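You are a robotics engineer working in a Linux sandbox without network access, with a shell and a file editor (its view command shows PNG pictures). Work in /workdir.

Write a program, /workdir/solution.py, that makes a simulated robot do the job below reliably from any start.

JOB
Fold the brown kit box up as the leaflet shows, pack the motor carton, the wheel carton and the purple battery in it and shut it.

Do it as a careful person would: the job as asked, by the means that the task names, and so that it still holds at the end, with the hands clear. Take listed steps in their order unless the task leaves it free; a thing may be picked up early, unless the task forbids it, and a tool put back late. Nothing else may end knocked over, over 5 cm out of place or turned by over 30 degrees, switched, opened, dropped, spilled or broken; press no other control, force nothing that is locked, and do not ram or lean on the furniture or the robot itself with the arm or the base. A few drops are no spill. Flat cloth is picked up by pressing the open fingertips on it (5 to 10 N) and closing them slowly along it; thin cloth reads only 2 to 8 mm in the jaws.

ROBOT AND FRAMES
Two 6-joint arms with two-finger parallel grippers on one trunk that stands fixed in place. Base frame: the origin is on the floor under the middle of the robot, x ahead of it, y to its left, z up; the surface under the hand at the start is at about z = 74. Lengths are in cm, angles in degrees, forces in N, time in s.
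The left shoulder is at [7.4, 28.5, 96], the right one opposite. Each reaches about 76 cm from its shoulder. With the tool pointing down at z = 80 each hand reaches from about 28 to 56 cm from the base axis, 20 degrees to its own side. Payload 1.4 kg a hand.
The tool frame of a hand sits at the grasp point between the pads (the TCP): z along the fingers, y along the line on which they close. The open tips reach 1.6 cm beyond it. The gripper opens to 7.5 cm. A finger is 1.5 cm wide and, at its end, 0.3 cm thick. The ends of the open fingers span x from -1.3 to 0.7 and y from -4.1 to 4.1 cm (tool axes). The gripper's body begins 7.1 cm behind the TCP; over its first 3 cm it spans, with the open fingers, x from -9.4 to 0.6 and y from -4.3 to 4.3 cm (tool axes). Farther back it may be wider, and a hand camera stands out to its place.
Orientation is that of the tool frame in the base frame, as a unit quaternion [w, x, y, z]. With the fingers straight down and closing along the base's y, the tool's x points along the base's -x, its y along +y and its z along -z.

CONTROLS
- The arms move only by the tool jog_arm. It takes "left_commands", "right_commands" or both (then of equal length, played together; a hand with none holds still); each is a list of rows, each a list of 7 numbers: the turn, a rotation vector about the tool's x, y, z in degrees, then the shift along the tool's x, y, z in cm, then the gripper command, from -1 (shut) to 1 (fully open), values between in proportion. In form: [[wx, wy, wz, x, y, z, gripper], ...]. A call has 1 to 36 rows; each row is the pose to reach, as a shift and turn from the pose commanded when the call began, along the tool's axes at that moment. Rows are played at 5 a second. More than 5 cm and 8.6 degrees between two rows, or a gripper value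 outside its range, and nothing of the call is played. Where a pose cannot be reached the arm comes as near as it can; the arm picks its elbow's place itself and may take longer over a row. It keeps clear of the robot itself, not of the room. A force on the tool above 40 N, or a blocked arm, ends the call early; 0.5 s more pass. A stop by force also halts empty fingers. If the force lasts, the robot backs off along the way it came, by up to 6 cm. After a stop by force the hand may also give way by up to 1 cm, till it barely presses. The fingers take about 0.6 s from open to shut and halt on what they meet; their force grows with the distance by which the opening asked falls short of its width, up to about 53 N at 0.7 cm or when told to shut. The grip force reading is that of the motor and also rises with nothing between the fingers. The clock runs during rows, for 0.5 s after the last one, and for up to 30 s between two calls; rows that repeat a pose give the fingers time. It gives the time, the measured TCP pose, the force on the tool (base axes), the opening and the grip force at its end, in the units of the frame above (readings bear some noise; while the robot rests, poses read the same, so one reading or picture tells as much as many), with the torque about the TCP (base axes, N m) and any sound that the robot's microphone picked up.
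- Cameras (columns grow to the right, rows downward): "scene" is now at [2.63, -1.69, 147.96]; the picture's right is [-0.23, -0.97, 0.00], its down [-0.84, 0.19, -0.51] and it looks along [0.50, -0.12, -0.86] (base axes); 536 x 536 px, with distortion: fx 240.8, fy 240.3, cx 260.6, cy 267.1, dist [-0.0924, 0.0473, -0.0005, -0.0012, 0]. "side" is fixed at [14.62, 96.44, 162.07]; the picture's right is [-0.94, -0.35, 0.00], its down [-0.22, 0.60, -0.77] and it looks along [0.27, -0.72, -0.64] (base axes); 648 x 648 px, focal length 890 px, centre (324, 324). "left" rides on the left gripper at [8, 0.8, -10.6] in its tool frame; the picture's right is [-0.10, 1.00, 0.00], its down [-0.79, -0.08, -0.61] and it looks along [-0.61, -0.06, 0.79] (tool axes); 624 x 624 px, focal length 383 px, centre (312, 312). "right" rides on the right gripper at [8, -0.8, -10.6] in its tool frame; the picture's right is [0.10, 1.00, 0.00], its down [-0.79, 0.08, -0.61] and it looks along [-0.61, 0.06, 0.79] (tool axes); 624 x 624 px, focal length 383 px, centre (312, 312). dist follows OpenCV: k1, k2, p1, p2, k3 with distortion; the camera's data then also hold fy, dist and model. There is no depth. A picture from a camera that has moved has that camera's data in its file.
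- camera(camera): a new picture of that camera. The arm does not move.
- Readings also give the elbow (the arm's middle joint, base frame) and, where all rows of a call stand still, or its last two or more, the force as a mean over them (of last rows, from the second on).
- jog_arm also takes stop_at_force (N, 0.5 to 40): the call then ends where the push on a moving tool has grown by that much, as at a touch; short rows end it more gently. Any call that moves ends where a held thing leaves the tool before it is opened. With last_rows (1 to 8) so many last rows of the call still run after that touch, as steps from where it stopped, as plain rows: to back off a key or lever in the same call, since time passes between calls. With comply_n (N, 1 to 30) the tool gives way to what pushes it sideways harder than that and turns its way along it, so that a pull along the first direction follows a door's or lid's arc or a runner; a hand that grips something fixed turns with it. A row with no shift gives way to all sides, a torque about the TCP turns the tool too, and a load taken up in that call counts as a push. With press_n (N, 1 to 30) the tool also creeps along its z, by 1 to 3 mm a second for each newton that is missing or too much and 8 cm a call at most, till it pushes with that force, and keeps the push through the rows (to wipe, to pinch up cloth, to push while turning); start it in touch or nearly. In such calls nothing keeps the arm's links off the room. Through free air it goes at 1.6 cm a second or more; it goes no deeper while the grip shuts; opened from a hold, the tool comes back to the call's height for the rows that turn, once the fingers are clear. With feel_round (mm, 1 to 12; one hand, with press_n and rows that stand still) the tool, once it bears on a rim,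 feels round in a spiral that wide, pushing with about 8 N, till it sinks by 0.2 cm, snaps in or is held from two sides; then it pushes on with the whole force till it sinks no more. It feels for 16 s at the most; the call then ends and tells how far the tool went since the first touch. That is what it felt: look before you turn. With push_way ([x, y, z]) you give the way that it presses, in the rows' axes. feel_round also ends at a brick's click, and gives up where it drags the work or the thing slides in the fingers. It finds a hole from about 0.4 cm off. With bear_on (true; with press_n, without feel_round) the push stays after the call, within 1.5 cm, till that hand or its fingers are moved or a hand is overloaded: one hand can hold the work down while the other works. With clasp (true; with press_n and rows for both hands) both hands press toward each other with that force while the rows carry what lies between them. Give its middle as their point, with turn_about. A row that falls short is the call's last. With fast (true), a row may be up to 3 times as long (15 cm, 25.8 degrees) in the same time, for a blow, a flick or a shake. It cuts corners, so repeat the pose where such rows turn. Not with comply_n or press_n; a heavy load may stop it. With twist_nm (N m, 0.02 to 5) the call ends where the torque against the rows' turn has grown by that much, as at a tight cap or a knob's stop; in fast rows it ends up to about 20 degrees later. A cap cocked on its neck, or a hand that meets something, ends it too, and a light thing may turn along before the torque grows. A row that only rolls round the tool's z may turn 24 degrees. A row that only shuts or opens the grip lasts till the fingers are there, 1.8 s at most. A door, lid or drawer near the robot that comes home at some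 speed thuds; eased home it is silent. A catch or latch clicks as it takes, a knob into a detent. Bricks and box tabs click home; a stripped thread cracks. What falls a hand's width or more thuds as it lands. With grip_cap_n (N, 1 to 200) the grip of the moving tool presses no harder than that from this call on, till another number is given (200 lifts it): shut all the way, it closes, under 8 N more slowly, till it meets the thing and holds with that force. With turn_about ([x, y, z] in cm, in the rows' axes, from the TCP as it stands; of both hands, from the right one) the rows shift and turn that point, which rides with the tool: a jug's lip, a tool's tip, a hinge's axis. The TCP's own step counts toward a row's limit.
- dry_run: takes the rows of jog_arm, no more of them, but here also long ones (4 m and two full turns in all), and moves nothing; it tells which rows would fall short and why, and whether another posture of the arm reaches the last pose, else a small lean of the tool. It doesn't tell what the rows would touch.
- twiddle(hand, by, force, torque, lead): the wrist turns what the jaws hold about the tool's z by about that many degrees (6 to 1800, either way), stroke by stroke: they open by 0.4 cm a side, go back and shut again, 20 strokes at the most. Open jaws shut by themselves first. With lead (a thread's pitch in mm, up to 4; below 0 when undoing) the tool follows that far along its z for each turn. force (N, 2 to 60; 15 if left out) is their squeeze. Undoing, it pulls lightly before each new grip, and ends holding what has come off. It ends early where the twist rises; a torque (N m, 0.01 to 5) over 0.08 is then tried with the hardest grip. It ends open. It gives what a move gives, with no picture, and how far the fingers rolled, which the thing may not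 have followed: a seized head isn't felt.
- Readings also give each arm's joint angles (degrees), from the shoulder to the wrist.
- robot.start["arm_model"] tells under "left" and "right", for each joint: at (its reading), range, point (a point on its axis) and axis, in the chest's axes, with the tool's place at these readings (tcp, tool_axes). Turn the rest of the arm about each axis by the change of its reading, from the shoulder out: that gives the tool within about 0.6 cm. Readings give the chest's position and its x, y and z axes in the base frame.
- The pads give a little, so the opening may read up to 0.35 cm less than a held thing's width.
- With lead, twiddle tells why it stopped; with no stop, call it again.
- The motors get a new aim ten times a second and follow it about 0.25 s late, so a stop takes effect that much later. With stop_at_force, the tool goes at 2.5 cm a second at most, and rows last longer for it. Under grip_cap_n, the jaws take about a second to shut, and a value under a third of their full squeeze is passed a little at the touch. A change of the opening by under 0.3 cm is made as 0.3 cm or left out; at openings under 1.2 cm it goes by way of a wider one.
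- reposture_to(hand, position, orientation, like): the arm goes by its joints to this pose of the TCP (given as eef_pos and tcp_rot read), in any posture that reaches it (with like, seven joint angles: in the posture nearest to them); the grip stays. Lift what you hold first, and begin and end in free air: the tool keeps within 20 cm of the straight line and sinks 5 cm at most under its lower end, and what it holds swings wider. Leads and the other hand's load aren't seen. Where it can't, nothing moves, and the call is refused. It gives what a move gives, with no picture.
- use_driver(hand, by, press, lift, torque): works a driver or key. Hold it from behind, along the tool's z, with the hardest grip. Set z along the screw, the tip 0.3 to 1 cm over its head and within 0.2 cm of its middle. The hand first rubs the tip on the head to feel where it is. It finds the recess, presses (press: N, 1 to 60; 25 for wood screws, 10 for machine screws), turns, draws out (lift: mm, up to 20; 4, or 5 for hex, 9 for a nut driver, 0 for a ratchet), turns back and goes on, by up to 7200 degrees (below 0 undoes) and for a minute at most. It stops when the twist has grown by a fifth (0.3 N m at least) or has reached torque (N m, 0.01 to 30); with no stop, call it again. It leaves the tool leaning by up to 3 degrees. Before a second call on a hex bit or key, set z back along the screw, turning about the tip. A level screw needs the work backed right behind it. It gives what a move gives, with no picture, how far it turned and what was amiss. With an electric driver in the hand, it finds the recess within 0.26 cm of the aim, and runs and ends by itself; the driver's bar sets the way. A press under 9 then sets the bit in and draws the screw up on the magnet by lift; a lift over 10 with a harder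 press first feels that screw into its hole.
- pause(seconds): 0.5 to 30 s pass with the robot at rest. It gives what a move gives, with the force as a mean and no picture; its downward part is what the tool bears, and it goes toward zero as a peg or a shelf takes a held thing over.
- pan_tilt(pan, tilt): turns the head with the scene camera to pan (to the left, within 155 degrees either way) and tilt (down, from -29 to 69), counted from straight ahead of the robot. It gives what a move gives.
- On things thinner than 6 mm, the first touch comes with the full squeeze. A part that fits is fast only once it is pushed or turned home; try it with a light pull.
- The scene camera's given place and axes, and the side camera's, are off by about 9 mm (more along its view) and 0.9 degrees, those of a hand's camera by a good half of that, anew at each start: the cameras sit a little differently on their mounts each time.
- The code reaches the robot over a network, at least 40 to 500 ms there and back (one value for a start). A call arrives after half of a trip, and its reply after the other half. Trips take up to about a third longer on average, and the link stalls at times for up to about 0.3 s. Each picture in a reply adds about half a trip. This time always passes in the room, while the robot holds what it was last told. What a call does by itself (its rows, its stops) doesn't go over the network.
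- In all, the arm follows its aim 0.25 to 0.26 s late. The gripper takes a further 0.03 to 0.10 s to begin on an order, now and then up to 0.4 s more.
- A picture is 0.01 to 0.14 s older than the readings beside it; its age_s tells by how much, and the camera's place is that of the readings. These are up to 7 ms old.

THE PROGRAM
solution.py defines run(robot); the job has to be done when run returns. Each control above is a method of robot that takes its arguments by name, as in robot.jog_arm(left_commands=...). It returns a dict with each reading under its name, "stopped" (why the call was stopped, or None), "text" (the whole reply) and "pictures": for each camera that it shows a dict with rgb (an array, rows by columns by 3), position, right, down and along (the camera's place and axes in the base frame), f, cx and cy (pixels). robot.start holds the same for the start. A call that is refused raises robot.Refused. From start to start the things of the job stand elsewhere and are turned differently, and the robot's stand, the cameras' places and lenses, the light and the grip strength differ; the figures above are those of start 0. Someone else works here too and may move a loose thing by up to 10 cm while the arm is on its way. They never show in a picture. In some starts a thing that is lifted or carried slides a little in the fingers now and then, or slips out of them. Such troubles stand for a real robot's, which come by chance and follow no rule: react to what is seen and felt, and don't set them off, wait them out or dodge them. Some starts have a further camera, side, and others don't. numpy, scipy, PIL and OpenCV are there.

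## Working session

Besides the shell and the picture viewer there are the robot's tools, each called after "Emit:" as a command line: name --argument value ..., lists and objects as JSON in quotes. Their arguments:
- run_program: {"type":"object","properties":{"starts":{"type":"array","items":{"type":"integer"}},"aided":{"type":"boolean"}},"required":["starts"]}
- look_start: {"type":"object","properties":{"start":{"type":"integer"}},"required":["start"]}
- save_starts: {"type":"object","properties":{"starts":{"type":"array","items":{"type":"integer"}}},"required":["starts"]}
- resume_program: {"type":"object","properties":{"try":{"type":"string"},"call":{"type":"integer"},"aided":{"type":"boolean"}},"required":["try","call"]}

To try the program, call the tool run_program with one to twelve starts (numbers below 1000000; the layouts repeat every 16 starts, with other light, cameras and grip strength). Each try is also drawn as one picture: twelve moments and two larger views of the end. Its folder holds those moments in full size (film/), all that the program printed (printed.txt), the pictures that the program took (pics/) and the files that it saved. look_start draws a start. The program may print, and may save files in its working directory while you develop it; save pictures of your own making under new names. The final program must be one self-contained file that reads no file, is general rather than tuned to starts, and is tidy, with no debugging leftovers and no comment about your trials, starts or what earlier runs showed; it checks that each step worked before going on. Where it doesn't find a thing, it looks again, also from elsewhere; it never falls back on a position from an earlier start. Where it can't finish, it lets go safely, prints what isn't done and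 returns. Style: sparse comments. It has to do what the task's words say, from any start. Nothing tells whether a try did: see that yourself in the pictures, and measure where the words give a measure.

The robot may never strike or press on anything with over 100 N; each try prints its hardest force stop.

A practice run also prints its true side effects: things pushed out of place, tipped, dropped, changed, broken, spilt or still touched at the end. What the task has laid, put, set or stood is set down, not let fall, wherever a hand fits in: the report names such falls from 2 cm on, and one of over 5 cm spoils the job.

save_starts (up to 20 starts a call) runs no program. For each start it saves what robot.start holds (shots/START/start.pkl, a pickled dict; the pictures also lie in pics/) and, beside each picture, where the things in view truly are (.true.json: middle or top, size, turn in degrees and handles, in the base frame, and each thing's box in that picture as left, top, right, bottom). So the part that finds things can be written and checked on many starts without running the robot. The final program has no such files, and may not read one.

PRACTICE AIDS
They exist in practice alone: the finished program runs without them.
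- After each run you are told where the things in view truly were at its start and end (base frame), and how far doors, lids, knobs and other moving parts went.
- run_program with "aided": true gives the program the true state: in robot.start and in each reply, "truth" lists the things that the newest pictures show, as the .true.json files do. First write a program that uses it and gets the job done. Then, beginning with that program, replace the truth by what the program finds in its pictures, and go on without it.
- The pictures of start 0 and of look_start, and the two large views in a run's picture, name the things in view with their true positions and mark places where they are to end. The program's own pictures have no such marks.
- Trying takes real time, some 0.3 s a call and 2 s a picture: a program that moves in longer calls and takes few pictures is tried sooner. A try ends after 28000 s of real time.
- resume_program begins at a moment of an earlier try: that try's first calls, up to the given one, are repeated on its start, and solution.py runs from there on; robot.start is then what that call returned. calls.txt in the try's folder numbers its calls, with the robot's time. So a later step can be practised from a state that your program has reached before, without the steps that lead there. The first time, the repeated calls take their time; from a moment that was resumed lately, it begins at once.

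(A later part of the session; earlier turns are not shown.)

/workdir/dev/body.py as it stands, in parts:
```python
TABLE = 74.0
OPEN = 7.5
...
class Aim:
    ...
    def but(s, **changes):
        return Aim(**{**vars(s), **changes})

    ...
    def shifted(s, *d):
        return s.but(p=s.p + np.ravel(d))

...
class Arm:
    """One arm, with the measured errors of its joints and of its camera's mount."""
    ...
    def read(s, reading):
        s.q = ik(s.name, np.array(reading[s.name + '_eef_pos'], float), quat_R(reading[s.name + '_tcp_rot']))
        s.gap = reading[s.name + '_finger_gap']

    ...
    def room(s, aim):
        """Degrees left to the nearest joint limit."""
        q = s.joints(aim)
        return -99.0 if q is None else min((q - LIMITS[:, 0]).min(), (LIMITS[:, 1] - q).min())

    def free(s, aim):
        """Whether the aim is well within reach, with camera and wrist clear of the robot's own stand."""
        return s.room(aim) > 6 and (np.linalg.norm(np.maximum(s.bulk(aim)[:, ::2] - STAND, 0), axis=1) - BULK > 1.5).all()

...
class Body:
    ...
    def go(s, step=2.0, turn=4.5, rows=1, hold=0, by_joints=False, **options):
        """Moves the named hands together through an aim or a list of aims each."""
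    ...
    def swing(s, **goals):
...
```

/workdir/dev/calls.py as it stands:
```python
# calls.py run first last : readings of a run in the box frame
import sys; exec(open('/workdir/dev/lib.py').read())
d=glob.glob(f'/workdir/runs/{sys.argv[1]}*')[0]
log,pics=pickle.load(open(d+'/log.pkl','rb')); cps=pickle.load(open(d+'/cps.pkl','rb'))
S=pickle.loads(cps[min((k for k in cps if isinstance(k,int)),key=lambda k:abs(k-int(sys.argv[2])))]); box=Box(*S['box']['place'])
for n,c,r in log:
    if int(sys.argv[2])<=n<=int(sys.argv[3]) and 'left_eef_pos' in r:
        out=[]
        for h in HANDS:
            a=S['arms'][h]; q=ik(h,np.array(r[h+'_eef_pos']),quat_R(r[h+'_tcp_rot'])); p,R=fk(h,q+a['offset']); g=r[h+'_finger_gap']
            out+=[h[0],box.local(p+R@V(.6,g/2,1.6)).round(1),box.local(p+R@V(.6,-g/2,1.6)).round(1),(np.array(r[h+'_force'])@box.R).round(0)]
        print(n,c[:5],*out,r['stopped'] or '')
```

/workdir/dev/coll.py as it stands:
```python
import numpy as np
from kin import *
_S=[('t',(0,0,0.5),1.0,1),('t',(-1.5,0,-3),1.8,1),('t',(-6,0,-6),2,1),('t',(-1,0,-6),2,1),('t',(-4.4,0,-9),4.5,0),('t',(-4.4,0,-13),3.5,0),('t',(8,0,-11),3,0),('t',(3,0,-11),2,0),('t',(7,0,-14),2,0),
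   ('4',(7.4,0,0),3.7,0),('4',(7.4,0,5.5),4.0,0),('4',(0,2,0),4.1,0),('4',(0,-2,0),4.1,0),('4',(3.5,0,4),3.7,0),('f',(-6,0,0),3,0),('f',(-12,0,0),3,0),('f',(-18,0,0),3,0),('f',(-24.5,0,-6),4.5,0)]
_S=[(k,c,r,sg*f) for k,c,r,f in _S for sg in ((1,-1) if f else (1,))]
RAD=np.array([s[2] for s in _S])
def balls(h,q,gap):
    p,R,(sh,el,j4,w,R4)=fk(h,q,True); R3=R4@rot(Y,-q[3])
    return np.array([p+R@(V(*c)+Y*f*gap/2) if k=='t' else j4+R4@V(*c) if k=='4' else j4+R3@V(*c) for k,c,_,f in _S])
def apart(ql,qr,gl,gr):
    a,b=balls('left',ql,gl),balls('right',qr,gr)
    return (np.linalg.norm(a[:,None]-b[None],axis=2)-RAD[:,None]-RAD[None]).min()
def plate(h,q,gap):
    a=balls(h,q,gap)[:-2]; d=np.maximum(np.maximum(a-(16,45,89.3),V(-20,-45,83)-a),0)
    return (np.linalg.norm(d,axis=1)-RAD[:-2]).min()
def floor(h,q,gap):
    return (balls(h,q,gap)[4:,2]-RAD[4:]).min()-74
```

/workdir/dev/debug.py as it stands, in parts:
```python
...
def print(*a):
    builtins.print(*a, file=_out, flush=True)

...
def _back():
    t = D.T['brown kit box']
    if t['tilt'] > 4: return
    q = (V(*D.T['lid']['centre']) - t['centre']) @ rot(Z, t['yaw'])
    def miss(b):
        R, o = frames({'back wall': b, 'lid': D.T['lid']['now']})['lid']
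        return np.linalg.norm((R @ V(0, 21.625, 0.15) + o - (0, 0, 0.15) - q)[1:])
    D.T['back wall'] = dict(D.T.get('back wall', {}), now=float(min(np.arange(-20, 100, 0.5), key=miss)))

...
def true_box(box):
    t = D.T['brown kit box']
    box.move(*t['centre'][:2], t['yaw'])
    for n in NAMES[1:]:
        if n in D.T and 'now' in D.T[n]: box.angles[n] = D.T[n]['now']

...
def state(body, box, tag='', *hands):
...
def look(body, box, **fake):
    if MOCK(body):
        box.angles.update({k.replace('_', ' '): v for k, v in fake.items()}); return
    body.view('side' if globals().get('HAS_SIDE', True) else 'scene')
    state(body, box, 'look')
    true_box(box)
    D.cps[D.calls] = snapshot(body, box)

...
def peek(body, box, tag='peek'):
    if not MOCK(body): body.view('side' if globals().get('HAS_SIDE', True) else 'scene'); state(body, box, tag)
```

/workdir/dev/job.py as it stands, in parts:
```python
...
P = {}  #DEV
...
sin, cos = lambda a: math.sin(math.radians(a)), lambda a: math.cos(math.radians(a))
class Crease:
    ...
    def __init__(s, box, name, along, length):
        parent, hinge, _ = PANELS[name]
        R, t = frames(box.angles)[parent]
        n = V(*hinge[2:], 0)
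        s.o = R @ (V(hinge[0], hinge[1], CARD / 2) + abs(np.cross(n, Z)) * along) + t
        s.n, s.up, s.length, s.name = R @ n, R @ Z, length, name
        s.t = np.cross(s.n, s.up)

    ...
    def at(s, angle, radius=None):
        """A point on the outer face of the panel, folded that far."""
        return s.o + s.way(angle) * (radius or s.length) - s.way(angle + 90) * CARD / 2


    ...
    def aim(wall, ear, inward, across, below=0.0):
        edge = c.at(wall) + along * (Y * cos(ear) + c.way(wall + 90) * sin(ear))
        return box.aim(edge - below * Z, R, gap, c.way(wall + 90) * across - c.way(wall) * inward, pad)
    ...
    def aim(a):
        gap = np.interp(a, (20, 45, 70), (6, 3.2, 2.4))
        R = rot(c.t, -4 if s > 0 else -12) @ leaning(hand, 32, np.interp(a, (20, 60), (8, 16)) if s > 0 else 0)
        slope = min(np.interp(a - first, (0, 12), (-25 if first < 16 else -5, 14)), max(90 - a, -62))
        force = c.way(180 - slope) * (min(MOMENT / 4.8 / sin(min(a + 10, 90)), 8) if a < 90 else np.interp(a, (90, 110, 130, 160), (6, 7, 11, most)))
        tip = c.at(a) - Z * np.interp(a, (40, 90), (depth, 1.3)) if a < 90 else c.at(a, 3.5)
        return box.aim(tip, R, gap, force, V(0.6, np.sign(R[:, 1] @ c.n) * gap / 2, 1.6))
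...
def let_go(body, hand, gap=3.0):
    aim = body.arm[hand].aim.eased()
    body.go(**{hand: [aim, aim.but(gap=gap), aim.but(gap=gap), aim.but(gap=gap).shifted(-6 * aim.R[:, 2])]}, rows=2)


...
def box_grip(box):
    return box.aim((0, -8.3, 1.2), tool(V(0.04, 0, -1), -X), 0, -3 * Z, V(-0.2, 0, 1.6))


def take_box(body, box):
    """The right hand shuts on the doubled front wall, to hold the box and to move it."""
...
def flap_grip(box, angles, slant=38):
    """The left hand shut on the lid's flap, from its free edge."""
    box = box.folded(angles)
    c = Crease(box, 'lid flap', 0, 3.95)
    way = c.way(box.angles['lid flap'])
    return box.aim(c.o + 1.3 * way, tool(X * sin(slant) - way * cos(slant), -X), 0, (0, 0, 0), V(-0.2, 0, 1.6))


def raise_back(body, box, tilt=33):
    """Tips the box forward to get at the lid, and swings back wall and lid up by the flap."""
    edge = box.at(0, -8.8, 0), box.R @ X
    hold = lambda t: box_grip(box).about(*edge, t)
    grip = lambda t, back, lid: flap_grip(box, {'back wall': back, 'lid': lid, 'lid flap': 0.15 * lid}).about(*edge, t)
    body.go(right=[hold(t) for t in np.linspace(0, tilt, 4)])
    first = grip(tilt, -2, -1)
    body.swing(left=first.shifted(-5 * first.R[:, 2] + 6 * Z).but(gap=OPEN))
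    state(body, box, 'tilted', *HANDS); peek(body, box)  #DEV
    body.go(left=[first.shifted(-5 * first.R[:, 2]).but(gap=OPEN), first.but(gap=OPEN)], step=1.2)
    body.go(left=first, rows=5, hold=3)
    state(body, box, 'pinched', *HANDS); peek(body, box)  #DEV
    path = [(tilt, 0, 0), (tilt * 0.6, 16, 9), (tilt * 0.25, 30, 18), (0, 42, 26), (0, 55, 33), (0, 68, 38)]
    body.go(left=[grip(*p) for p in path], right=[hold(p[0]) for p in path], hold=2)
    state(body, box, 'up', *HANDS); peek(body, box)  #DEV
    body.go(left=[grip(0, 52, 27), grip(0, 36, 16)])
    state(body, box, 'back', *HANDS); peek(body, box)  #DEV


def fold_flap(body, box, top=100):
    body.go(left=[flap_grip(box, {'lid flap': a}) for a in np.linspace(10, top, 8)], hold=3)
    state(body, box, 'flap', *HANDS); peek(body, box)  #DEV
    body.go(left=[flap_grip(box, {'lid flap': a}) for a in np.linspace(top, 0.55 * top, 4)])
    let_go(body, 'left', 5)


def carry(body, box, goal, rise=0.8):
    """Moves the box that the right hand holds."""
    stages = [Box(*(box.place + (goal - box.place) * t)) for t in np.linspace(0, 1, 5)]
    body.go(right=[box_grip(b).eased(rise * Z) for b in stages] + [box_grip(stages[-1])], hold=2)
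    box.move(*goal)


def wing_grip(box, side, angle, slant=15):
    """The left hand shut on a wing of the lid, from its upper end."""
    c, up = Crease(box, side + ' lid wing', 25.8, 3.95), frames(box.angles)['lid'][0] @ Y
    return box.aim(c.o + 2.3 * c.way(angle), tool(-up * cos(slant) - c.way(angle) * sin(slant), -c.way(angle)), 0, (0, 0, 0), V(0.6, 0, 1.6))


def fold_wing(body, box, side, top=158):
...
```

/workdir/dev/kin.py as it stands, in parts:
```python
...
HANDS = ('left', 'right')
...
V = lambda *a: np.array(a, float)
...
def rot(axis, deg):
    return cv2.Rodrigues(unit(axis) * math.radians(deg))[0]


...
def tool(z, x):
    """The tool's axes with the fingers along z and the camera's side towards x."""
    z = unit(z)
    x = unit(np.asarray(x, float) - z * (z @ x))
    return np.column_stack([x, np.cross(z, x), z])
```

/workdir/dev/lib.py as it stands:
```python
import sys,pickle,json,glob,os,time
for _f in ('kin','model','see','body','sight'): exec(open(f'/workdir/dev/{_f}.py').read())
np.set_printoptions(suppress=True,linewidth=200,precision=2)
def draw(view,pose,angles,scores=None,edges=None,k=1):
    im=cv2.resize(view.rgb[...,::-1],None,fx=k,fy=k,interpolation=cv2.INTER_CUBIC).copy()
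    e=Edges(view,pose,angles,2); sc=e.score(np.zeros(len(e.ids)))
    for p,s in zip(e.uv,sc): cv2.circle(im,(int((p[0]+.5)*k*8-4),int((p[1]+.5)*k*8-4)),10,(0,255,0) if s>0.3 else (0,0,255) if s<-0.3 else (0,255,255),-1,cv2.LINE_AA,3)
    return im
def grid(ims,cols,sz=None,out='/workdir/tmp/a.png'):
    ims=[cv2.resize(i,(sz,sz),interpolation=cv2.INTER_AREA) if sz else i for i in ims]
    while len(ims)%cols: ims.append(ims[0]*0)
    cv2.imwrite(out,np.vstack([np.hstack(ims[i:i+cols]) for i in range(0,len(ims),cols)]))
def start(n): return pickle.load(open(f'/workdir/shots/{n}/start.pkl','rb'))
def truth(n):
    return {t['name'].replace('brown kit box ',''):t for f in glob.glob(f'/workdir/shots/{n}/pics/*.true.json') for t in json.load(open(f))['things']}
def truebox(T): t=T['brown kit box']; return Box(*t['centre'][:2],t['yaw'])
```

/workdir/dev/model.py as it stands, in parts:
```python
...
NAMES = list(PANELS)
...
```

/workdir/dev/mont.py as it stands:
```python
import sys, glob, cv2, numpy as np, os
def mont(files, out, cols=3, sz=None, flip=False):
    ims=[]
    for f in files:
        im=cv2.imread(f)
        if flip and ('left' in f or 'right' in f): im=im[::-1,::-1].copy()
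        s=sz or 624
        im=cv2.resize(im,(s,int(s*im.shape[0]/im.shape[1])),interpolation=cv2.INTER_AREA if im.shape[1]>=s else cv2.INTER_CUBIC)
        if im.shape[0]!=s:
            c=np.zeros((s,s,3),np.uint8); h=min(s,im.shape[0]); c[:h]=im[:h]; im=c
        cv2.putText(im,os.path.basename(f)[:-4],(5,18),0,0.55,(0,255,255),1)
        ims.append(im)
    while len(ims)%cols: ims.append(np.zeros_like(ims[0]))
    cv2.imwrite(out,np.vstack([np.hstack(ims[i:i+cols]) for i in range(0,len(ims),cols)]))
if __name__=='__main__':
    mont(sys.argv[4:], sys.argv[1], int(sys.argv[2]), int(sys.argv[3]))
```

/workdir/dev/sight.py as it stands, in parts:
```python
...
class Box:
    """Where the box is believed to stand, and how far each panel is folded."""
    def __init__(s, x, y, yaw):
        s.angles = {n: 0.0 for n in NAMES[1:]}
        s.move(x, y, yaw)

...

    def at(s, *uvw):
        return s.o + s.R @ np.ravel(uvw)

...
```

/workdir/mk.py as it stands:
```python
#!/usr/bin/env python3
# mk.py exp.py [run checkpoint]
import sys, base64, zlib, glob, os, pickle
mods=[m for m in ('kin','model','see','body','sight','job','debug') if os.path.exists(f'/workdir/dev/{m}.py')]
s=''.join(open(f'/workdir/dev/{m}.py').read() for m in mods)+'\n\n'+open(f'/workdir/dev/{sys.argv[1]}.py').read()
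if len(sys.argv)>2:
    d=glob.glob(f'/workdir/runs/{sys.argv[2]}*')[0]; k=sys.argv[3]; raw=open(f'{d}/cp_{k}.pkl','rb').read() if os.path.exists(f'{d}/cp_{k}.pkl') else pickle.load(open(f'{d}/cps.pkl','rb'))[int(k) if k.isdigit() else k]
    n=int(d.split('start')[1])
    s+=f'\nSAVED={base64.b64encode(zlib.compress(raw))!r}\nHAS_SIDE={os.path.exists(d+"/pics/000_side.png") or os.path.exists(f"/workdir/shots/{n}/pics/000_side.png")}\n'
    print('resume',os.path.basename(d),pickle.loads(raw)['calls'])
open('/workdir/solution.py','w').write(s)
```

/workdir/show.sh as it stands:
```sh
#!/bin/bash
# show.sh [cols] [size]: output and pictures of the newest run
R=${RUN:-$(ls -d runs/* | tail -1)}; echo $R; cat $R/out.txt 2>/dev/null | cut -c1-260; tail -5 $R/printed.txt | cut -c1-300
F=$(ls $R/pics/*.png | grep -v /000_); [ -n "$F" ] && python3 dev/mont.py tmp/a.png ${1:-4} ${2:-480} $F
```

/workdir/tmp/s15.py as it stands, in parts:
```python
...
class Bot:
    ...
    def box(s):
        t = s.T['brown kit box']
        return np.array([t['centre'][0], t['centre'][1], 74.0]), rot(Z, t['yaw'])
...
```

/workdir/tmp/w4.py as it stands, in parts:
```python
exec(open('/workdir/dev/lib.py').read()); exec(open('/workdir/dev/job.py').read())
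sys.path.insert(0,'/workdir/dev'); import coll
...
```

Emit:
resume_program --try "094_start11" --call 285 --aided true

```text
start 11: the program ran to its end; ended at 816 s after 9 calls; force stops 0; side effects: kit box front is still touched; kit box inner is still touched; picture: runs/095_start11/film.png
truly, at the start (base frame, cm): brown kit box middle [38.7, 5.2, 74.1], turned 9.0 degrees; motor carton middle [48.6, -21.8, 75.9], turned -85.0 degrees; brown kit box inside top [38.7, 5.4, 74.3], turned 9.0 degrees; wheel carton middle [41.2, -22.2, 75.6], turned -85.0 degrees; purple battery middle [33.7, -22.6, 75.2], turned -90.0 degrees; blue parts tray middle [41.2, -22.2, 74.6], turned -87.0 degrees; brown kit box inner wall middle [41.3, -11.1, 74.1], turned to 0.0 degrees (shut 90.0, open 0.0); brown kit box left side middle [27.3, 3.4, 74.1], turned to 0.0 degrees (shut 90.0, open 0.0); brown kit box left front ear middle [29.0, -7.7, 74.1], turned to -0.0 degrees (shut 90.0, open 0.0); brown kit box wall top middle [40.9, -8.4, 74.1], turned to -0.0 degrees (shut 90.0, open 0.0); brown kit box front wall middle [40.4, -5.7, 74.1], turned to -0.0 degrees (shut 90.0, open 0.0); brown kit box left back ear middle [25.6, 14.3, 74.1], turned to 0.0 degrees (shut 90.0, open 0.0); brown kit box back wall middle [37.0, 16.2, 74.1], turned to -0.0 degrees (shut 90.0, open 0.0); brown kit box right front ear middle [51.9, -4.1, 74.1], turned to -0.0 degrees (shut 90.0, open 0.0); brown kit box left lid wing middle [24.9, 25.3, 74.1], turned to 0.0 degrees (shut 90.0, open 0.0); brown kit box right side middle [50.1, 7.0, 74.1], turned to 0.0 degrees (shut 90.0, open 0.0)
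truly, at the end (base frame, cm): brown kit box middle [40.9, 10.0, 74.2], turned 23.0 degrees; motor carton middle [48.6, -21.8, 75.9], turned -85.0 degrees; brown kit box inside top [40.8, 10.2, 74.4], turned 23.0 degrees; wheel carton middle [41.2, -22.2, 75.6], turned -85.0 degrees; purple battery middle [33.7, -22.6, 75.2], turned -90.0 degrees; brown kit box inner wall middle [44.0, 2.6, 76.7], turned to 98.2 degrees (shut 90.0, open 0.0); brown kit box front wall middle [44.2, 2.0, 76.6], turned to 89.6 degrees (shut 90.0, open 0.0); brown kit box wall top middle [44.1, 2.3, 79.0], turned to 82.4 degrees (shut 90.0, open 0.0); brown kit box right side middle [49.3, 13.5, 76.6], turned to 90.1 degrees (shut 90.0, open 0.0); brown kit box left side middle [32.5, 6.5, 76.6], turned to 91.4 degrees (shut 90.0, open 0.0); brown kit box lid flap middle [31.0, 33.6, 88.5], turned to 50.6 degrees (shut 90.0, open 0.0); brown kit box right back ear middle [43.6, 20.1, 76.7], turned to 91.9 degrees (shut 90.0, open 0.0); brown kit box left back ear middle [31.8, 15.2, 76.6], turned to 89.7 degrees (shut 90.0, open 0.0); brown kit box back wall middle [36.7, 20.1, 75.2], turned to 21.6 degrees (shut 90.0, open 0.0); brown kit box lid middle [33.4, 27.9, 81.3], turned to 18.0 degrees (shut 90.0, open 0.0); brown kit box left lid wing middle [23.6, 24.0, 81.5], turned to 0.8 degrees (shut 90.0, open 0.0)
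truly, parts that move: brown kit box inner wall turns from 90 (shut) to 0 (open) degrees: 0 at the start, 0 to 98.2 on the way, 98.2 at the end; brown kit box left side turns from 90 (shut) to 0 (open) degrees: 0 at the start, 0 to 91.4 on the way, 91.4 at the end; brown kit box left front ear turns from 90 (shut) to 0 (open) degrees: -0 at the start, -0 to -0 on the way, -0 at the end; brown kit box wall top turns from 90 (shut) to 0 (open) degrees: -0 at the start, -0 to 82.4 on the way, 82.4 at the end; brown kit box front wall turns from 90 (shut) to 0 (open) degrees: -0 at the start, -0 to 90.3 on the way, 89.6 at the end; brown kit box left back ear turns from 90 (shut) to 0 (open) degrees: 0 at the start, 0 to 89.7 on the way, 89.7 at the end; brown kit box back wall turns from 90 (shut) to 0 (open) degrees: -0 at the start, -3.6 to 21.8 on the way, 21.6 at the end; brown kit box right front ear turns from 90 (shut) to 0 (open) degrees: -0 at the start, -0 to -0 on the way, -0 at the end
```

```bash
cd /workdir && ./show.sh 4 420
```

```text
runs/095_start11
[286 804s] flap: box -0.2 0.0 0.1 y1 t0 | BW 24 LID 32 FLAP 97 LBE 90 LLW 1 RBE 92 | l 0.2,21.0,16.2 e 0.2,-0.2,-0.2 F -1,-0,1 g 0.2/53 | r -0.0,-8.5,1.4 e -0.2,0.0,0.2 F 0,-0,-3 g 0.9/53
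[287 804s] peek: box -0.2 0.0 0.1 y1 t0 | BW 24 LID 32 FLAP 97 LBE 90 LLW 1 RBE 92
[290 811s] look: box -0.2 0.1 0.1 y1 t0 | BW 22 LID 18 FLAP 51 LBE 90 LLW 1 RBE 92
[293 815s] look: box -1.0 0.4 0.2 y1 t0 | BW 22 LID 18 FLAP 51 LBE 90 LLW 1 RBE 92
first 55
FAILED the left hand cannot reach [19.9 29.8 87.9] ['exp:1218', 'fold_wing:1066', 'swing:575']
[293 815s] at failure: box 0.0 0.0 0.2 y0 t0 | BW 22 LID 18 FLAP 51 LBE 90 LLW 1 RBE 92 | l -0.0,21.7,26.8 e 0.1,-0.2,0.3 F 1,0,-2 g 5.0/0 | r 2.0,-8.0,3.1 e 1.1,0.8,1.9 F -0,-1,-5 g 0.9/53
```

View /workdir/tmp/a.png

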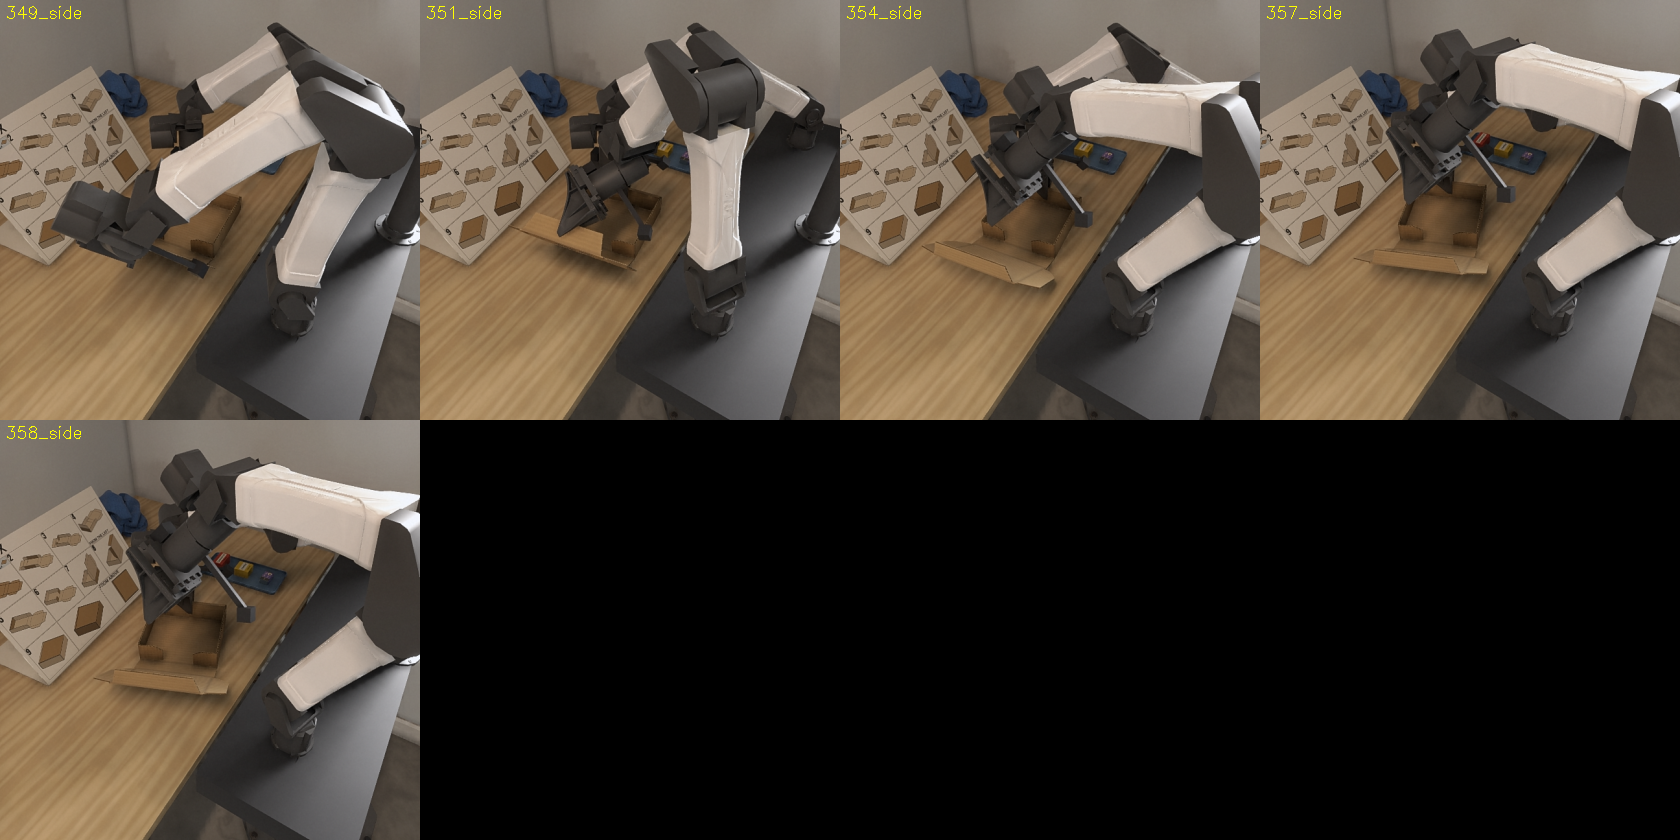

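```bash
cd /workdir && python3 dev/calls.py 095 286 294 | cut -c1-230; cat runs/095_start11/calls.txt | tail -12 | cut -c1-200; python3 - <<'E'
exec(open('/workdir/dev/lib.py').read())
cps=pickle.load(open('runs/095_start11/cps.pkl','rb'))
for k in cps:
    a=pickle.loads(cps[k])['arms']['right']; print(k,a['q'],a['sent'],a['way'],a['slack'],a['sag'],a['aim']['F'])
E
```

```text
286 jog_a l [-0.5 21.5 16.1] [-0.5 21.4 15.9] [1. 5. 2.] r [-0.8 -8.1  1.2] [-0.8 -9.   1.2] [-4. -3.  4.] 
288 jog_a l [-0.2 22.2 17.1] [-0.2 22.  17.1] [ 4. -3.  2.] r [-0.8 -8.1  1.2] [-0.8 -8.9  1.3] [-5. -2.  4.] 
289 jog_a l [-4.  22.7 22.1] [-4.1 17.9 20.5] [ 1.  2. -4.] r [-0.8 -8.1  1.2] [-0.8 -8.9  1.3] [-4. -2.  5.] 
291 jog_a l [-4.2 22.8 27.1] [-4.2 18.1 25.5] [-2.  3. -2.] r [-0.8 -8.1  1.2] [-0.8 -8.9  1.3] [-5. -3.  5.] 
292 jog_a l [-4.2 22.8 27.1] [-4.2 18.  25.5] [-1.  3. -2.] r [ 5.5 -7.6  2.8] [ 5.8 -8.4  2.7] [-4. -3.  8.] 
283 797.8 s jog_arm
284 797.9 s camera
285 798.0 s camera
286 804.3 s jog_arm
287 804.4 s camera
288 807.8 s jog_arm
289 810.9 s jog_arm
290 811.1 s camera
291 812.6 s jog_arm
292 815.3 s jog_arm
293 815.5 s camera
294 815.7 s camera
286 [42.17 58.69 63.58 53.01 90.42 32.4 ] [42.08 60.89 63.25 52.42 91.33 32.72] [ 1.  1. -1.  1.  1.  1.] [0.1  1.23 0.77 0.53 0.61 0.63] [ 0.04  0.08  0.17  0.1  -0.01  0.02] [ 0.  0. -3.]
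287 [42.17 58.69 63.58 53.01 90.42 32.4 ] [42.08 60.89 63.25 52.42 91.33 32.72] [ 1.  1. -1.  1.  1.  1.] [0.1  1.23 0.77 0.53 0.61 0.63] [ 0.04  0.08  0.17  0.1  -0.01  0.02] [ 0.  0. -3.]
290 [42.2  58.74 63.45 53.08 90.43 32.54] [42.08 60.89 63.25 52.42 91.33 32.72] [ 1.  1. -1.  1.  1.  1.] [0.1  1.23 0.77 0.53 0.61 0.63] [ 0.04  0.08  0.17  0.1  -0.01  0.02] [ 0.  0. -3.]
293 [39.62 77.58 21.95 71.11 89.13 14.77] [39.26 81.96 21.25 72.19 89.36 13.87] [-0.96  1.   -1.    1.   -0.87 -0.96] [0.1  1.23 0.77 0.53 0.61 0.63] [ 0.04  0.08  0.17  0.1  -0.01  0.02] [ 0.  0. -3.]
```

```bash
cd /workdir && python3 - <<'E'
s=open('dev/sight.py').read()
i=s.index('    def __init__(s, x, y, yaw):'); j=s.index('    def at(s, *uvw)')
s=s[:i]+'''    def __init__(s, *place):
        s.angles = {n: 0.0 for n in NAMES[1:]}
        s.move(*place)

    def move(s, x, y, yaw, tilt=0.0):
        """The tilt is about the front wall's foot."""
        s.place, s.tilt, s.R = V(x, y, yaw), tilt, rot(Z, yaw) @ rot(X, tilt)
        s.o = V(x, y, TABLE) + (s.R - rot(Z, yaw)) @ V(0, 8.8, 0)

    def moved(s, *place):
        other = Box(*place)
        other.angles = dict(s.angles)
        return other

    def folded(s, angles):
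        other = s.moved(*s.place, s.tilt)
        other.angles.update(angles)
        return other

'''+s[j:]
open('dev/sight.py','w').write(s)
s=open('dev/debug.py').read()
s=s.replace("    box.move(*t['centre'][:2], t['yaw'])\n","    tilt = t['tilt'] if t['tilt'] > 1.5 else 0\n    box.move(*(V(*t['centre']) + rot(Z, t['yaw']) @ V(0, 8.8 * (1 - cos(tilt)) + 0.15 * sin(tilt), 0))[:2], t['yaw'], tilt)\n")
s=s.replace("    if t['tilt'] > 4: return\n","").replace("@ rot(Z, t['yaw'])\n    def miss","@ rot(Z, t['yaw']) @ rot(X, t['tilt'])\n    def miss")
open('dev/debug.py','w').write(s)
s=open('dev/job.py').read()
s=s.replace("box.aim((0, -8.3, 1.2), tool(V(0.04, 0, -1), -X)","box.aim((1, -8.3, 1.2), tool(V(0.36, 0, -1), -X)")
i=s.index('def carry('); j=s.index('def wing_grip')
s=s[:i]+'''def slide(body, box, *goal):
    """Moves the box that the right hand holds over the table; the goal may include a tilt."""
    here, there = V(*box.place, box.tilt), V(*goal, 0)[:4]
    body.go(right=[box_grip(box.moved(*(here + (there - here) * t))) for t in np.linspace(0, 1, 6)[1:]], hold=2)
    box.move(*there)


'''+s[j:]
i=s.index('def raise_back('); j=s.index('def fold_flap')
s=s[:i]+'''def raise_back(body, box, tilt=33):
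    """Tips the box forward to get at the lid, and swings back wall and lid up by the flap."""
    grip = lambda t, back, lid, flap=0: flap_grip(box.moved(*box.place, t), {'back wall': back, 'lid': lid, 'lid flap': flap})
    slide(body, box, *box.place, tilt)
    first = grip(tilt, -3, -2)
    body.swing(left=first.shifted(-5 * first.R[:, 2] + 6 * Z).but(gap=OPEN))
    body.go(left=[first.shifted(-5 * first.R[:, 2]).but(gap=OPEN), first.but(gap=OPEN)], step=1.2)
    body.go(left=first, rows=5, hold=3)
    state(body, box, 'pinched', *HANDS)  #DEV
    path = [(tilt, 0, 0), (tilt * 0.6, 16, 9), (tilt * 0.25, 30, 18), (0, 42, 26), (0, 58, 30, -5), (0, 78, 34, -14)]
    pulls = [grip(*p).but(F=box.moved(*box.place).R @ V(0, -1, 3) * k) for p, k in zip(path, (0, 0, 0, 0, 0.5, 1))]
    body.go(left=pulls, right=[box_grip(box.moved(*box.place, p[0])) for p in path], hold=2)
    box.move(*box.place)
    state(body, box, 'up', *HANDS); peek(body, box)  #DEV
    body.go(left=[grip(0, 56, 28), grip(0, 36, 18)])
    state(body, box, 'back', *HANDS)  #DEV


'''+s[j:]
open('dev/job.py','w').write(s)
E
cat > dev/e47.py <<'E'
def exp(body, box):
    P['mute'] = NAMES[1:4] + ['left side', 'right side', 'left front ear', 'right front ear']
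    let_go(body, 'right', 4); take_box(body, box); look(body, box)
    raise_back(body, box); look(body, box, back_wall=34, lid=18)
    fold_flap(body, box); look(body, box)
    for side, pose in (('left', V(42, 10, 22)), ('right', V(44, 10, 41))):
        body.swing(left=body.arm['left'].aim.shifted(7 * Z))
        slide(body, box, *pose, max(0, 66 - box.angles['lid'] - box.angles['back wall'])); look(body, box)
        fold_wing(body, box, side); look(body, box)
E
./mk.py e47 093 274 && python3 dev/mock.py 11; cat tmp/out.txt | grep -v '^\[' 
```

```text
resume 093_start11 274
mock ok 100
first 5
first 55
```

```bash
cd /workdir && cat > tmp/w3.py <<'E'
exec(open('/workdir/dev/lib.py').read()); exec(open('/workdir/dev/job.py').read())
arm=Arm('left',start(11)); r=Arm('right',start(11))
def rng(box,side,sl):
    ok=[a for a in range(0,161,10) if arm.free(g:=wing_grip(box,side,a,sl)) and (a>40 or arm.free(g.shifted(-5*g.R[:,2])))]
    return (f'{ok[0]:3}-{ok[-1]:3}'+('*' if len(ok)!=(ok[-1]-ok[0])//10+1 else ' ') if ok else 'none    ')
for x,y in ((36,10),(40,10),(44,10),(40,16)):
  for yaw in (20,30,40,50):
    out=f'{x},{y} yaw {yaw:2} R{r.room(box_grip(Box(x,y,yaw))):3.0f}'
    for side in ('left','right'):
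      out+=' || '+side
      for t in (0,8,16):
        box=Box(x,y,yaw,t).folded({'back wall':32,'lid':18})
        out+=f' {50+t}:'+rng(box,side,18)
    print(out)
E
python3 tmp/w3.py
```

```text
36,10 yaw 20 R 62 || left 50: 60-160  58: 20-160  66: 10-160  || right 50: 50-130  58: 50-140  66: 70-140 
36,10 yaw 30 R 61 || left 50: 80-160  58: 10-160  66:  0-160  || right 50:  0-140  58: 50-150  66: 50-160 
36,10 yaw 40 R 59 || left 50: 90-160  58:  0-160  66:  0-160  || right 50:  0-160  58:  0-160  66: 50-160 
36,10 yaw 50 R 56 || left 50:none     58:  0-160  66:  0-160  || right 50:  0-150  58:  0-160  66:  0-160*
40,10 yaw 20 R 57 || left 50: 40-160  58: 20-160  66: 10-160  || right 50: 50-130  58: 60-140  66: 80-140 
40,10 yaw 30 R 55 || left 50: 50-160  58:  0-160  66:  0-160  || right 50: 30-140  58: 50-150  66: 70-150 
40,10 yaw 40 R 53 || left 50: 60-160  58:  0-160  66:  0-160  || right 50:  0-160  58:  0-160  66: 50-160 
40,10 yaw 50 R 48 || left 50: 70-160  58:  0-160  66:  0-160  || right 50:  0-160  58:  0-160  66:  0-160*
44,10 yaw 20 R 51 || left 50: 40-160  58: 20-160  66: 10-160  || right 50: 50-130  58: 70-140  66: 90-140 
44,10 yaw 30 R 48 || left 50: 30-160  58:  0-160  66:  0-160  || right 50: 50-140  58: 50-150  66: 80-150 
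44,10 yaw 40 R 43 || left 50: 30-160  58:  0-160  66:  0-160  || right 50:  0-160  58:  0-160* 66: 70-160 
44,10 yaw 50 R 31 || left 50: 30-160  58:  0-160  66:  0-160  || right 50:  0-160  58:  0-160  66:  0-160*
40,16 yaw 20 R 46 || left 50: 60-160  58: 50-160  66: 30-160  || right 50: 50-120  58: 70-120  66: 80-130 
40,16 yaw 30 R 44 || left 50: 50-160  58: 10-160  66:  0-160  || right 50: 50-130  58: 50-140  66: 70-140 
40,16 yaw 40 R 37 || left 50: 60-160  58: 10-160  66:  0-160  || right 50: 20-140  58: 50-150  66: 60-160 
40,16 yaw 50 R-99 || left 50: 70-160  58:  0-160  66:  0-160  || right 50:  0-160  58:  0-160  66: 50-160 
```

```bash
cd /workdir && sed -i 's/def wing_grip(box, side, angle, slant=15)/def wing_grip(box, side, angle, slant=18)/' dev/job.py && cat > dev/e47.py <<'E'
def exp(body, box):
    P['mute'] = NAMES[1:4] + ['left side', 'right side', 'left front ear', 'right front ear']
    let_go(body, 'right', 4); take_box(body, box); look(body, box)
    raise_back(body, box); look(body, box, back_wall=34, lid=18)
    fold_flap(body, box); look(body, box)
    body.swing(left=body.arm['left'].aim.shifted(7 * Z))
    slide(body, box, 41, 10, 44, max(0, 58 - box.angles['lid'] - box.angles['back wall'])); look(body, box)
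    for side in HANDS:
        fold_wing(body, box, side); look(body, box)
E
./mk.py e47 093 274 && python3 dev/mock.py 11; cat tmp/out.txt | grep -v '^\[' 
```

```text
resume 093_start11 274
mock ok 100
  near fold_wing:1072:left arms/sent/plate/table/joint/endlag [21.4 21.1  0.1  6.6 24.7 -1.4]
  near fold_wing:1074:left arms/sent/plate/table/joint/endlag [21.2 20.6  0.6  6.6 24.7 -0.7]
first 5
first 0
```

Emit:
resume_program --try "093_start11" --call 274 --aided true

```text
start 11: the program ran to its end; ended at 882 s after 41 calls; force stops 0; side effects: kit box front is still touched; kit box inner is still touched; picture: runs/096_start11/film.png
truly, at the start (base frame, cm): brown kit box middle [38.7, 5.2, 74.1], turned 9.0 degrees; motor carton middle [48.6, -21.8, 75.9], turned -85.0 degrees; brown kit box inside top [38.7, 5.4, 74.3], turned 9.0 degrees; wheel carton middle [41.2, -22.2, 75.6], turned -85.0 degrees; purple battery middle [33.7, -22.6, 75.2], turned -90.0 degrees; blue parts tray middle [41.2, -22.2, 74.6], turned -87.0 degrees; brown kit box inner wall middle [41.3, -11.1, 74.1], turned to 0.0 degrees (shut 90.0, open 0.0); brown kit box left side middle [27.3, 3.4, 74.1], turned to 0.0 degrees (shut 90.0, open 0.0); brown kit box left front ear middle [29.0, -7.7, 74.1], turned to -0.0 degrees (shut 90.0, open 0.0); brown kit box wall top middle [40.9, -8.4, 74.1], turned to -0.0 degrees (shut 90.0, open 0.0); brown kit box front wall middle [40.4, -5.7, 74.1], turned to -0.0 degrees (shut 90.0, open 0.0); brown kit box left back ear middle [25.6, 14.3, 74.1], turned to 0.0 degrees (shut 90.0, open 0.0); brown kit box back wall middle [37.0, 16.2, 74.1], turned to -0.0 degrees (shut 90.0, open 0.0); brown kit box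 right front ear middle [51.9, -4.1, 74.1], turned to -0.0 degrees (shut 90.0, open 0.0); brown kit box left lid wing middle [24.9, 25.3, 74.1], turned to 0.0 degrees (shut 90.0, open 0.0); brown kit box right side middle [50.1, 7.0, 74.1], turned to 0.0 degrees (shut 90.0, open 0.0)
truly, at the end (base frame, cm): brown kit box middle [41.1, 9.5, 77.0], turned 47.0 degrees; motor carton middle [48.6, -21.8, 75.9], turned -85.0 degrees; brown kit box inside top [41.0, 9.6, 77.2], turned 47.0 degrees; wheel carton middle [41.2, -22.2, 75.6], turned -85.0 degrees; purple battery middle [33.7, -22.6, 75.2], turned -90.0 degrees; brown kit box inner wall middle [47.3, 3.8, 76.7], turned to 96.5 degrees (shut 90.0, open 0.0); brown kit box front wall middle [47.7, 3.4, 76.5], turned to 89.6 degrees (shut 90.0, open 0.0); brown kit box wall top middle [48.0, 3.1, 78.9], turned to 84.0 degrees (shut 90.0, open 0.0); brown kit box left front ear middle [43.2, -0.9, 76.5], turned to 89.6 degrees (shut 90.0, open 0.0); brown kit box lid flap middle [25.9, 23.7, 99.1], turned to 0.6 degrees (shut 90.0, open 0.0); brown kit box right lid wing middle [36.9, 25.6, 91.8], turned to 82.9 degrees (shut 90.0, open 0.0); brown kit box right side middle [47.9, 15.7, 79.2], turned to 90.1 degrees (shut 90.0, open 0.0); brown kit box left side middle [35.5, 2.3, 79.3], turned to 91.4 degrees (shut 90.0, open 0.0); brown kit box lid middle [29.8, 20.0, 90.6], turned to 2.9 degrees (shut 90.0, open 0.0); brown kit box right back ear middle [40.3, 19.0, 81.9], turned to 91.8 degrees (shut 90.0, open 0.0); brown kit box left back ear middle [31.5, 9.7, 81.9], turned to 89.6 degrees (shut 90.0, open 0.0)
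truly, parts that move: brown kit box inner wall turns from 90 (shut) to 0 (open) degrees: 0 at the start, 0 to 98.2 on the way, 96.5 at the end; brown kit box left side turns from 90 (shut) to 0 (open) degrees: 0 at the start, 0 to 91.4 on the way, 91.4 at the end; brown kit box left front ear turns from 90 (shut) to 0 (open) degrees: -0 at the start, -0 to 89.6 on the way, 89.6 at the end; brown kit box wall top turns from 90 (shut) to 0 (open) degrees: -0 at the start, -0 to 84 on the way, 84 at the end; brown kit box front wall turns from 90 (shut) to 0 (open) degrees: -0 at the start, -0 to 90.4 on the way, 89.6 at the end; brown kit box left back ear turns from 90 (shut) to 0 (open) degrees: 0 at the start, 0 to 89.7 on the way, 89.6 at the end; brown kit box back wall turns from 90 (shut) to 0 (open) degrees: -0 at the start, -4.1 to 90.5 on the way, 35.6 at the end; brown kit box right front ear turns from 90 (shut) to 0 (open) degrees: -0 at the start, -0 to 89.6 on the way, 89.6 at the end
```

```bash
cd /workdir && ./show.sh 5 340
```

```text
runs/096_start11
[278 785s] taken: box -0.0 -0.1 0.1 y0 t0 | LBE 90 LLW 1 RBE 92 | r 1.0,-8.3,1.1 e 0.0,-0.0,-0.1 F -0,-0,-2 g 0.9/53
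[279 785s] look: box -0.0 -0.1 0.1 y0 t0 | LBE 90 LLW 1 RBE 92
[283 799s] pinched: box -0.6 0.0 -0.1 y1 t32 | BW -2 LID -1 FLAP -3 LBE 90 LLW 1 RBE 92 | l -0.0,30.9,-1.6 e -0.0,-0.0,-0.0 F -0,0,0 g 0.2/53 | r 0.8,-8.4,1.0 e -0.2,-0.1,-0.2 F -1,0,1 g 0.9/53
[284 804s] up: box -0.1 -0.1 0.3 y1 t1 | BW 90 LID 16 FLAP -8 LLW 1 RBE 92 | l 1.0,3.7,21.7 e 1.0,0.4,0.4 F -3,-2,5 g 0.2/53 | r 1.1,-8.4,1.3 e 0.1,-0.1,0.1 F 1,0,-6 g 0.9/53
[285 804s] peek: box -0.1 -0.1 0.3 y1 t1 | BW 90 LID 16 FLAP -8 LLW 1 RBE 92
[286 808s] back: box -0.4 0.2 0.3 y0 t1 | BW 44 LID 6 FLAP 4 LBE 90 LLW 1 RBE 92 | l 1.0,23.7,17.3 e 1.0,0.8,0.1 F -2,-1,-0 g 0.2/53 | r 0.8,-8.2,1.2 e -0.2,0.1,0.0 F 1,-0,-5 g 0.9/53
[287 808s] look: box -0.4 0.2 0.3 y0 t1 | BW 44 LID 6 FLAP 3 LBE 90 LLW 1 RBE 92
[288 814s] flap: box -0.3 0.3 0.2 y1 t0 | BW 43 LID 9 FLAP 98 LBE 90 LLW 1 RBE 92 | l 0.3,21.6,16.8 e 0.3,0.3,0.1 F -4,-3,1 g 0.2/53 | r 1.0,-8.0,1.2 e -0.4,0.5,0.0 F 1,-1,-6 g 0.9/53
[289 814s] peek: box -0.3 0.3 0.2 y1 t0 | BW 43 LID 9 FLAP 98 LBE 90 LLW 1 RBE 92
[292 821s] look: box -0.3 0.3 0.2 y1 t0 | BW 34 LID 4 FLAP 51 LBE 90 LLW 1 RBE 92
[295 826s] look: box -0.3 0.3 -0.1 y1 t19 | BW 34 LID 4 FLAP 51 LBE 90 RBE 92
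first 0
[297 834s] around: box 0.0 -0.0 0.0 y0 t19 | BW 30 LID 3 FLAP 50 LBE 90 LLW 1 RBE 92 | l -10.8,22.5,10.3 e 0.2,0.2,-0.2 F -0,-1,0 g 5.0/0
[298 834s] peek: box 0.0 -0.0 0.0 y0 t19 | BW 30 LID 3 FLAP 50 LBE 90 LLW 1 RBE 92
[299 836s] pinched: box 0.0 -0.0 0.0 y0 t19 | BW 34 LID 4 FLAP 50 LBE 90 LLW -2 RBE 92 | l -11.0,22.2,10.3 e -0.0,-0.2,-0.2 F -1,2,1 g 0.2/53
[301 847s] wing: box 0.1 -0.0 0.6 y2 t18 | BW 33 LID 4 FLAP -12 LBE 90 LLW 153 | l -6.5,22.2,11.3 e 0.1,0.4,0.1 F -1,-2,-1 g 0.3/52
[302 847s] peek: box 0.1 -0.0 0.6 y2 t18 | BW 33 LID 4 FLAP -15 LBE 90 LLW 154
[305 855s] look: box 0.1 -0.2 0.4 y3 t18 | BW 34 LID 4 FLAP 14 LBE 90 LLW 82 RBE 92
first 0
[307 861s] around: box -0.0 0.1 0.5 y-1 t19 | BW 30 LID 3 FLAP 14 LBE 90 RBE 92 | l 10.8,22.2,10.4 e -0.2,-0.1,-0.1 F 1,1,1 g 5.0/0
[308 861s] peek: box -0.0 0.1 0.5 y-1 t19 | BW 30 LID 3 FLAP 14 LBE 90 RBE 92
[309 864s] pinched: box -0.0 0.1 0.5 y-1 t19 | BW 35 LID 2 FLAP 14 LBE 90 RBE 92 RLW 1 | l 11.0,22.1,10.3 e -0.0,-0.2,-0.2 F 1,2,1 g 0.2/53
[311 875s] wing: box -0.1 0.0 0.3 y1 t18 | BW 32 LID 3 FLAP -16 LLW 82 RBE 92 RLW 151 | l 6.4,22.4,10.7 e -0.2,0.6,-0.5 F -2,2,4 g 0.2/53
[312 875s] peek: box -0.1 0.0 0.3 y1 t18 | BW 32 LID 3 FLAP -16 LLW 82 RBE 92 RLW 151
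[315 882s] look: box -0.1 0.0 0.3 y-1 t19 | BW 35 LID 3 FLAP 1 LBE 90 RBE 92 RLW 83
```

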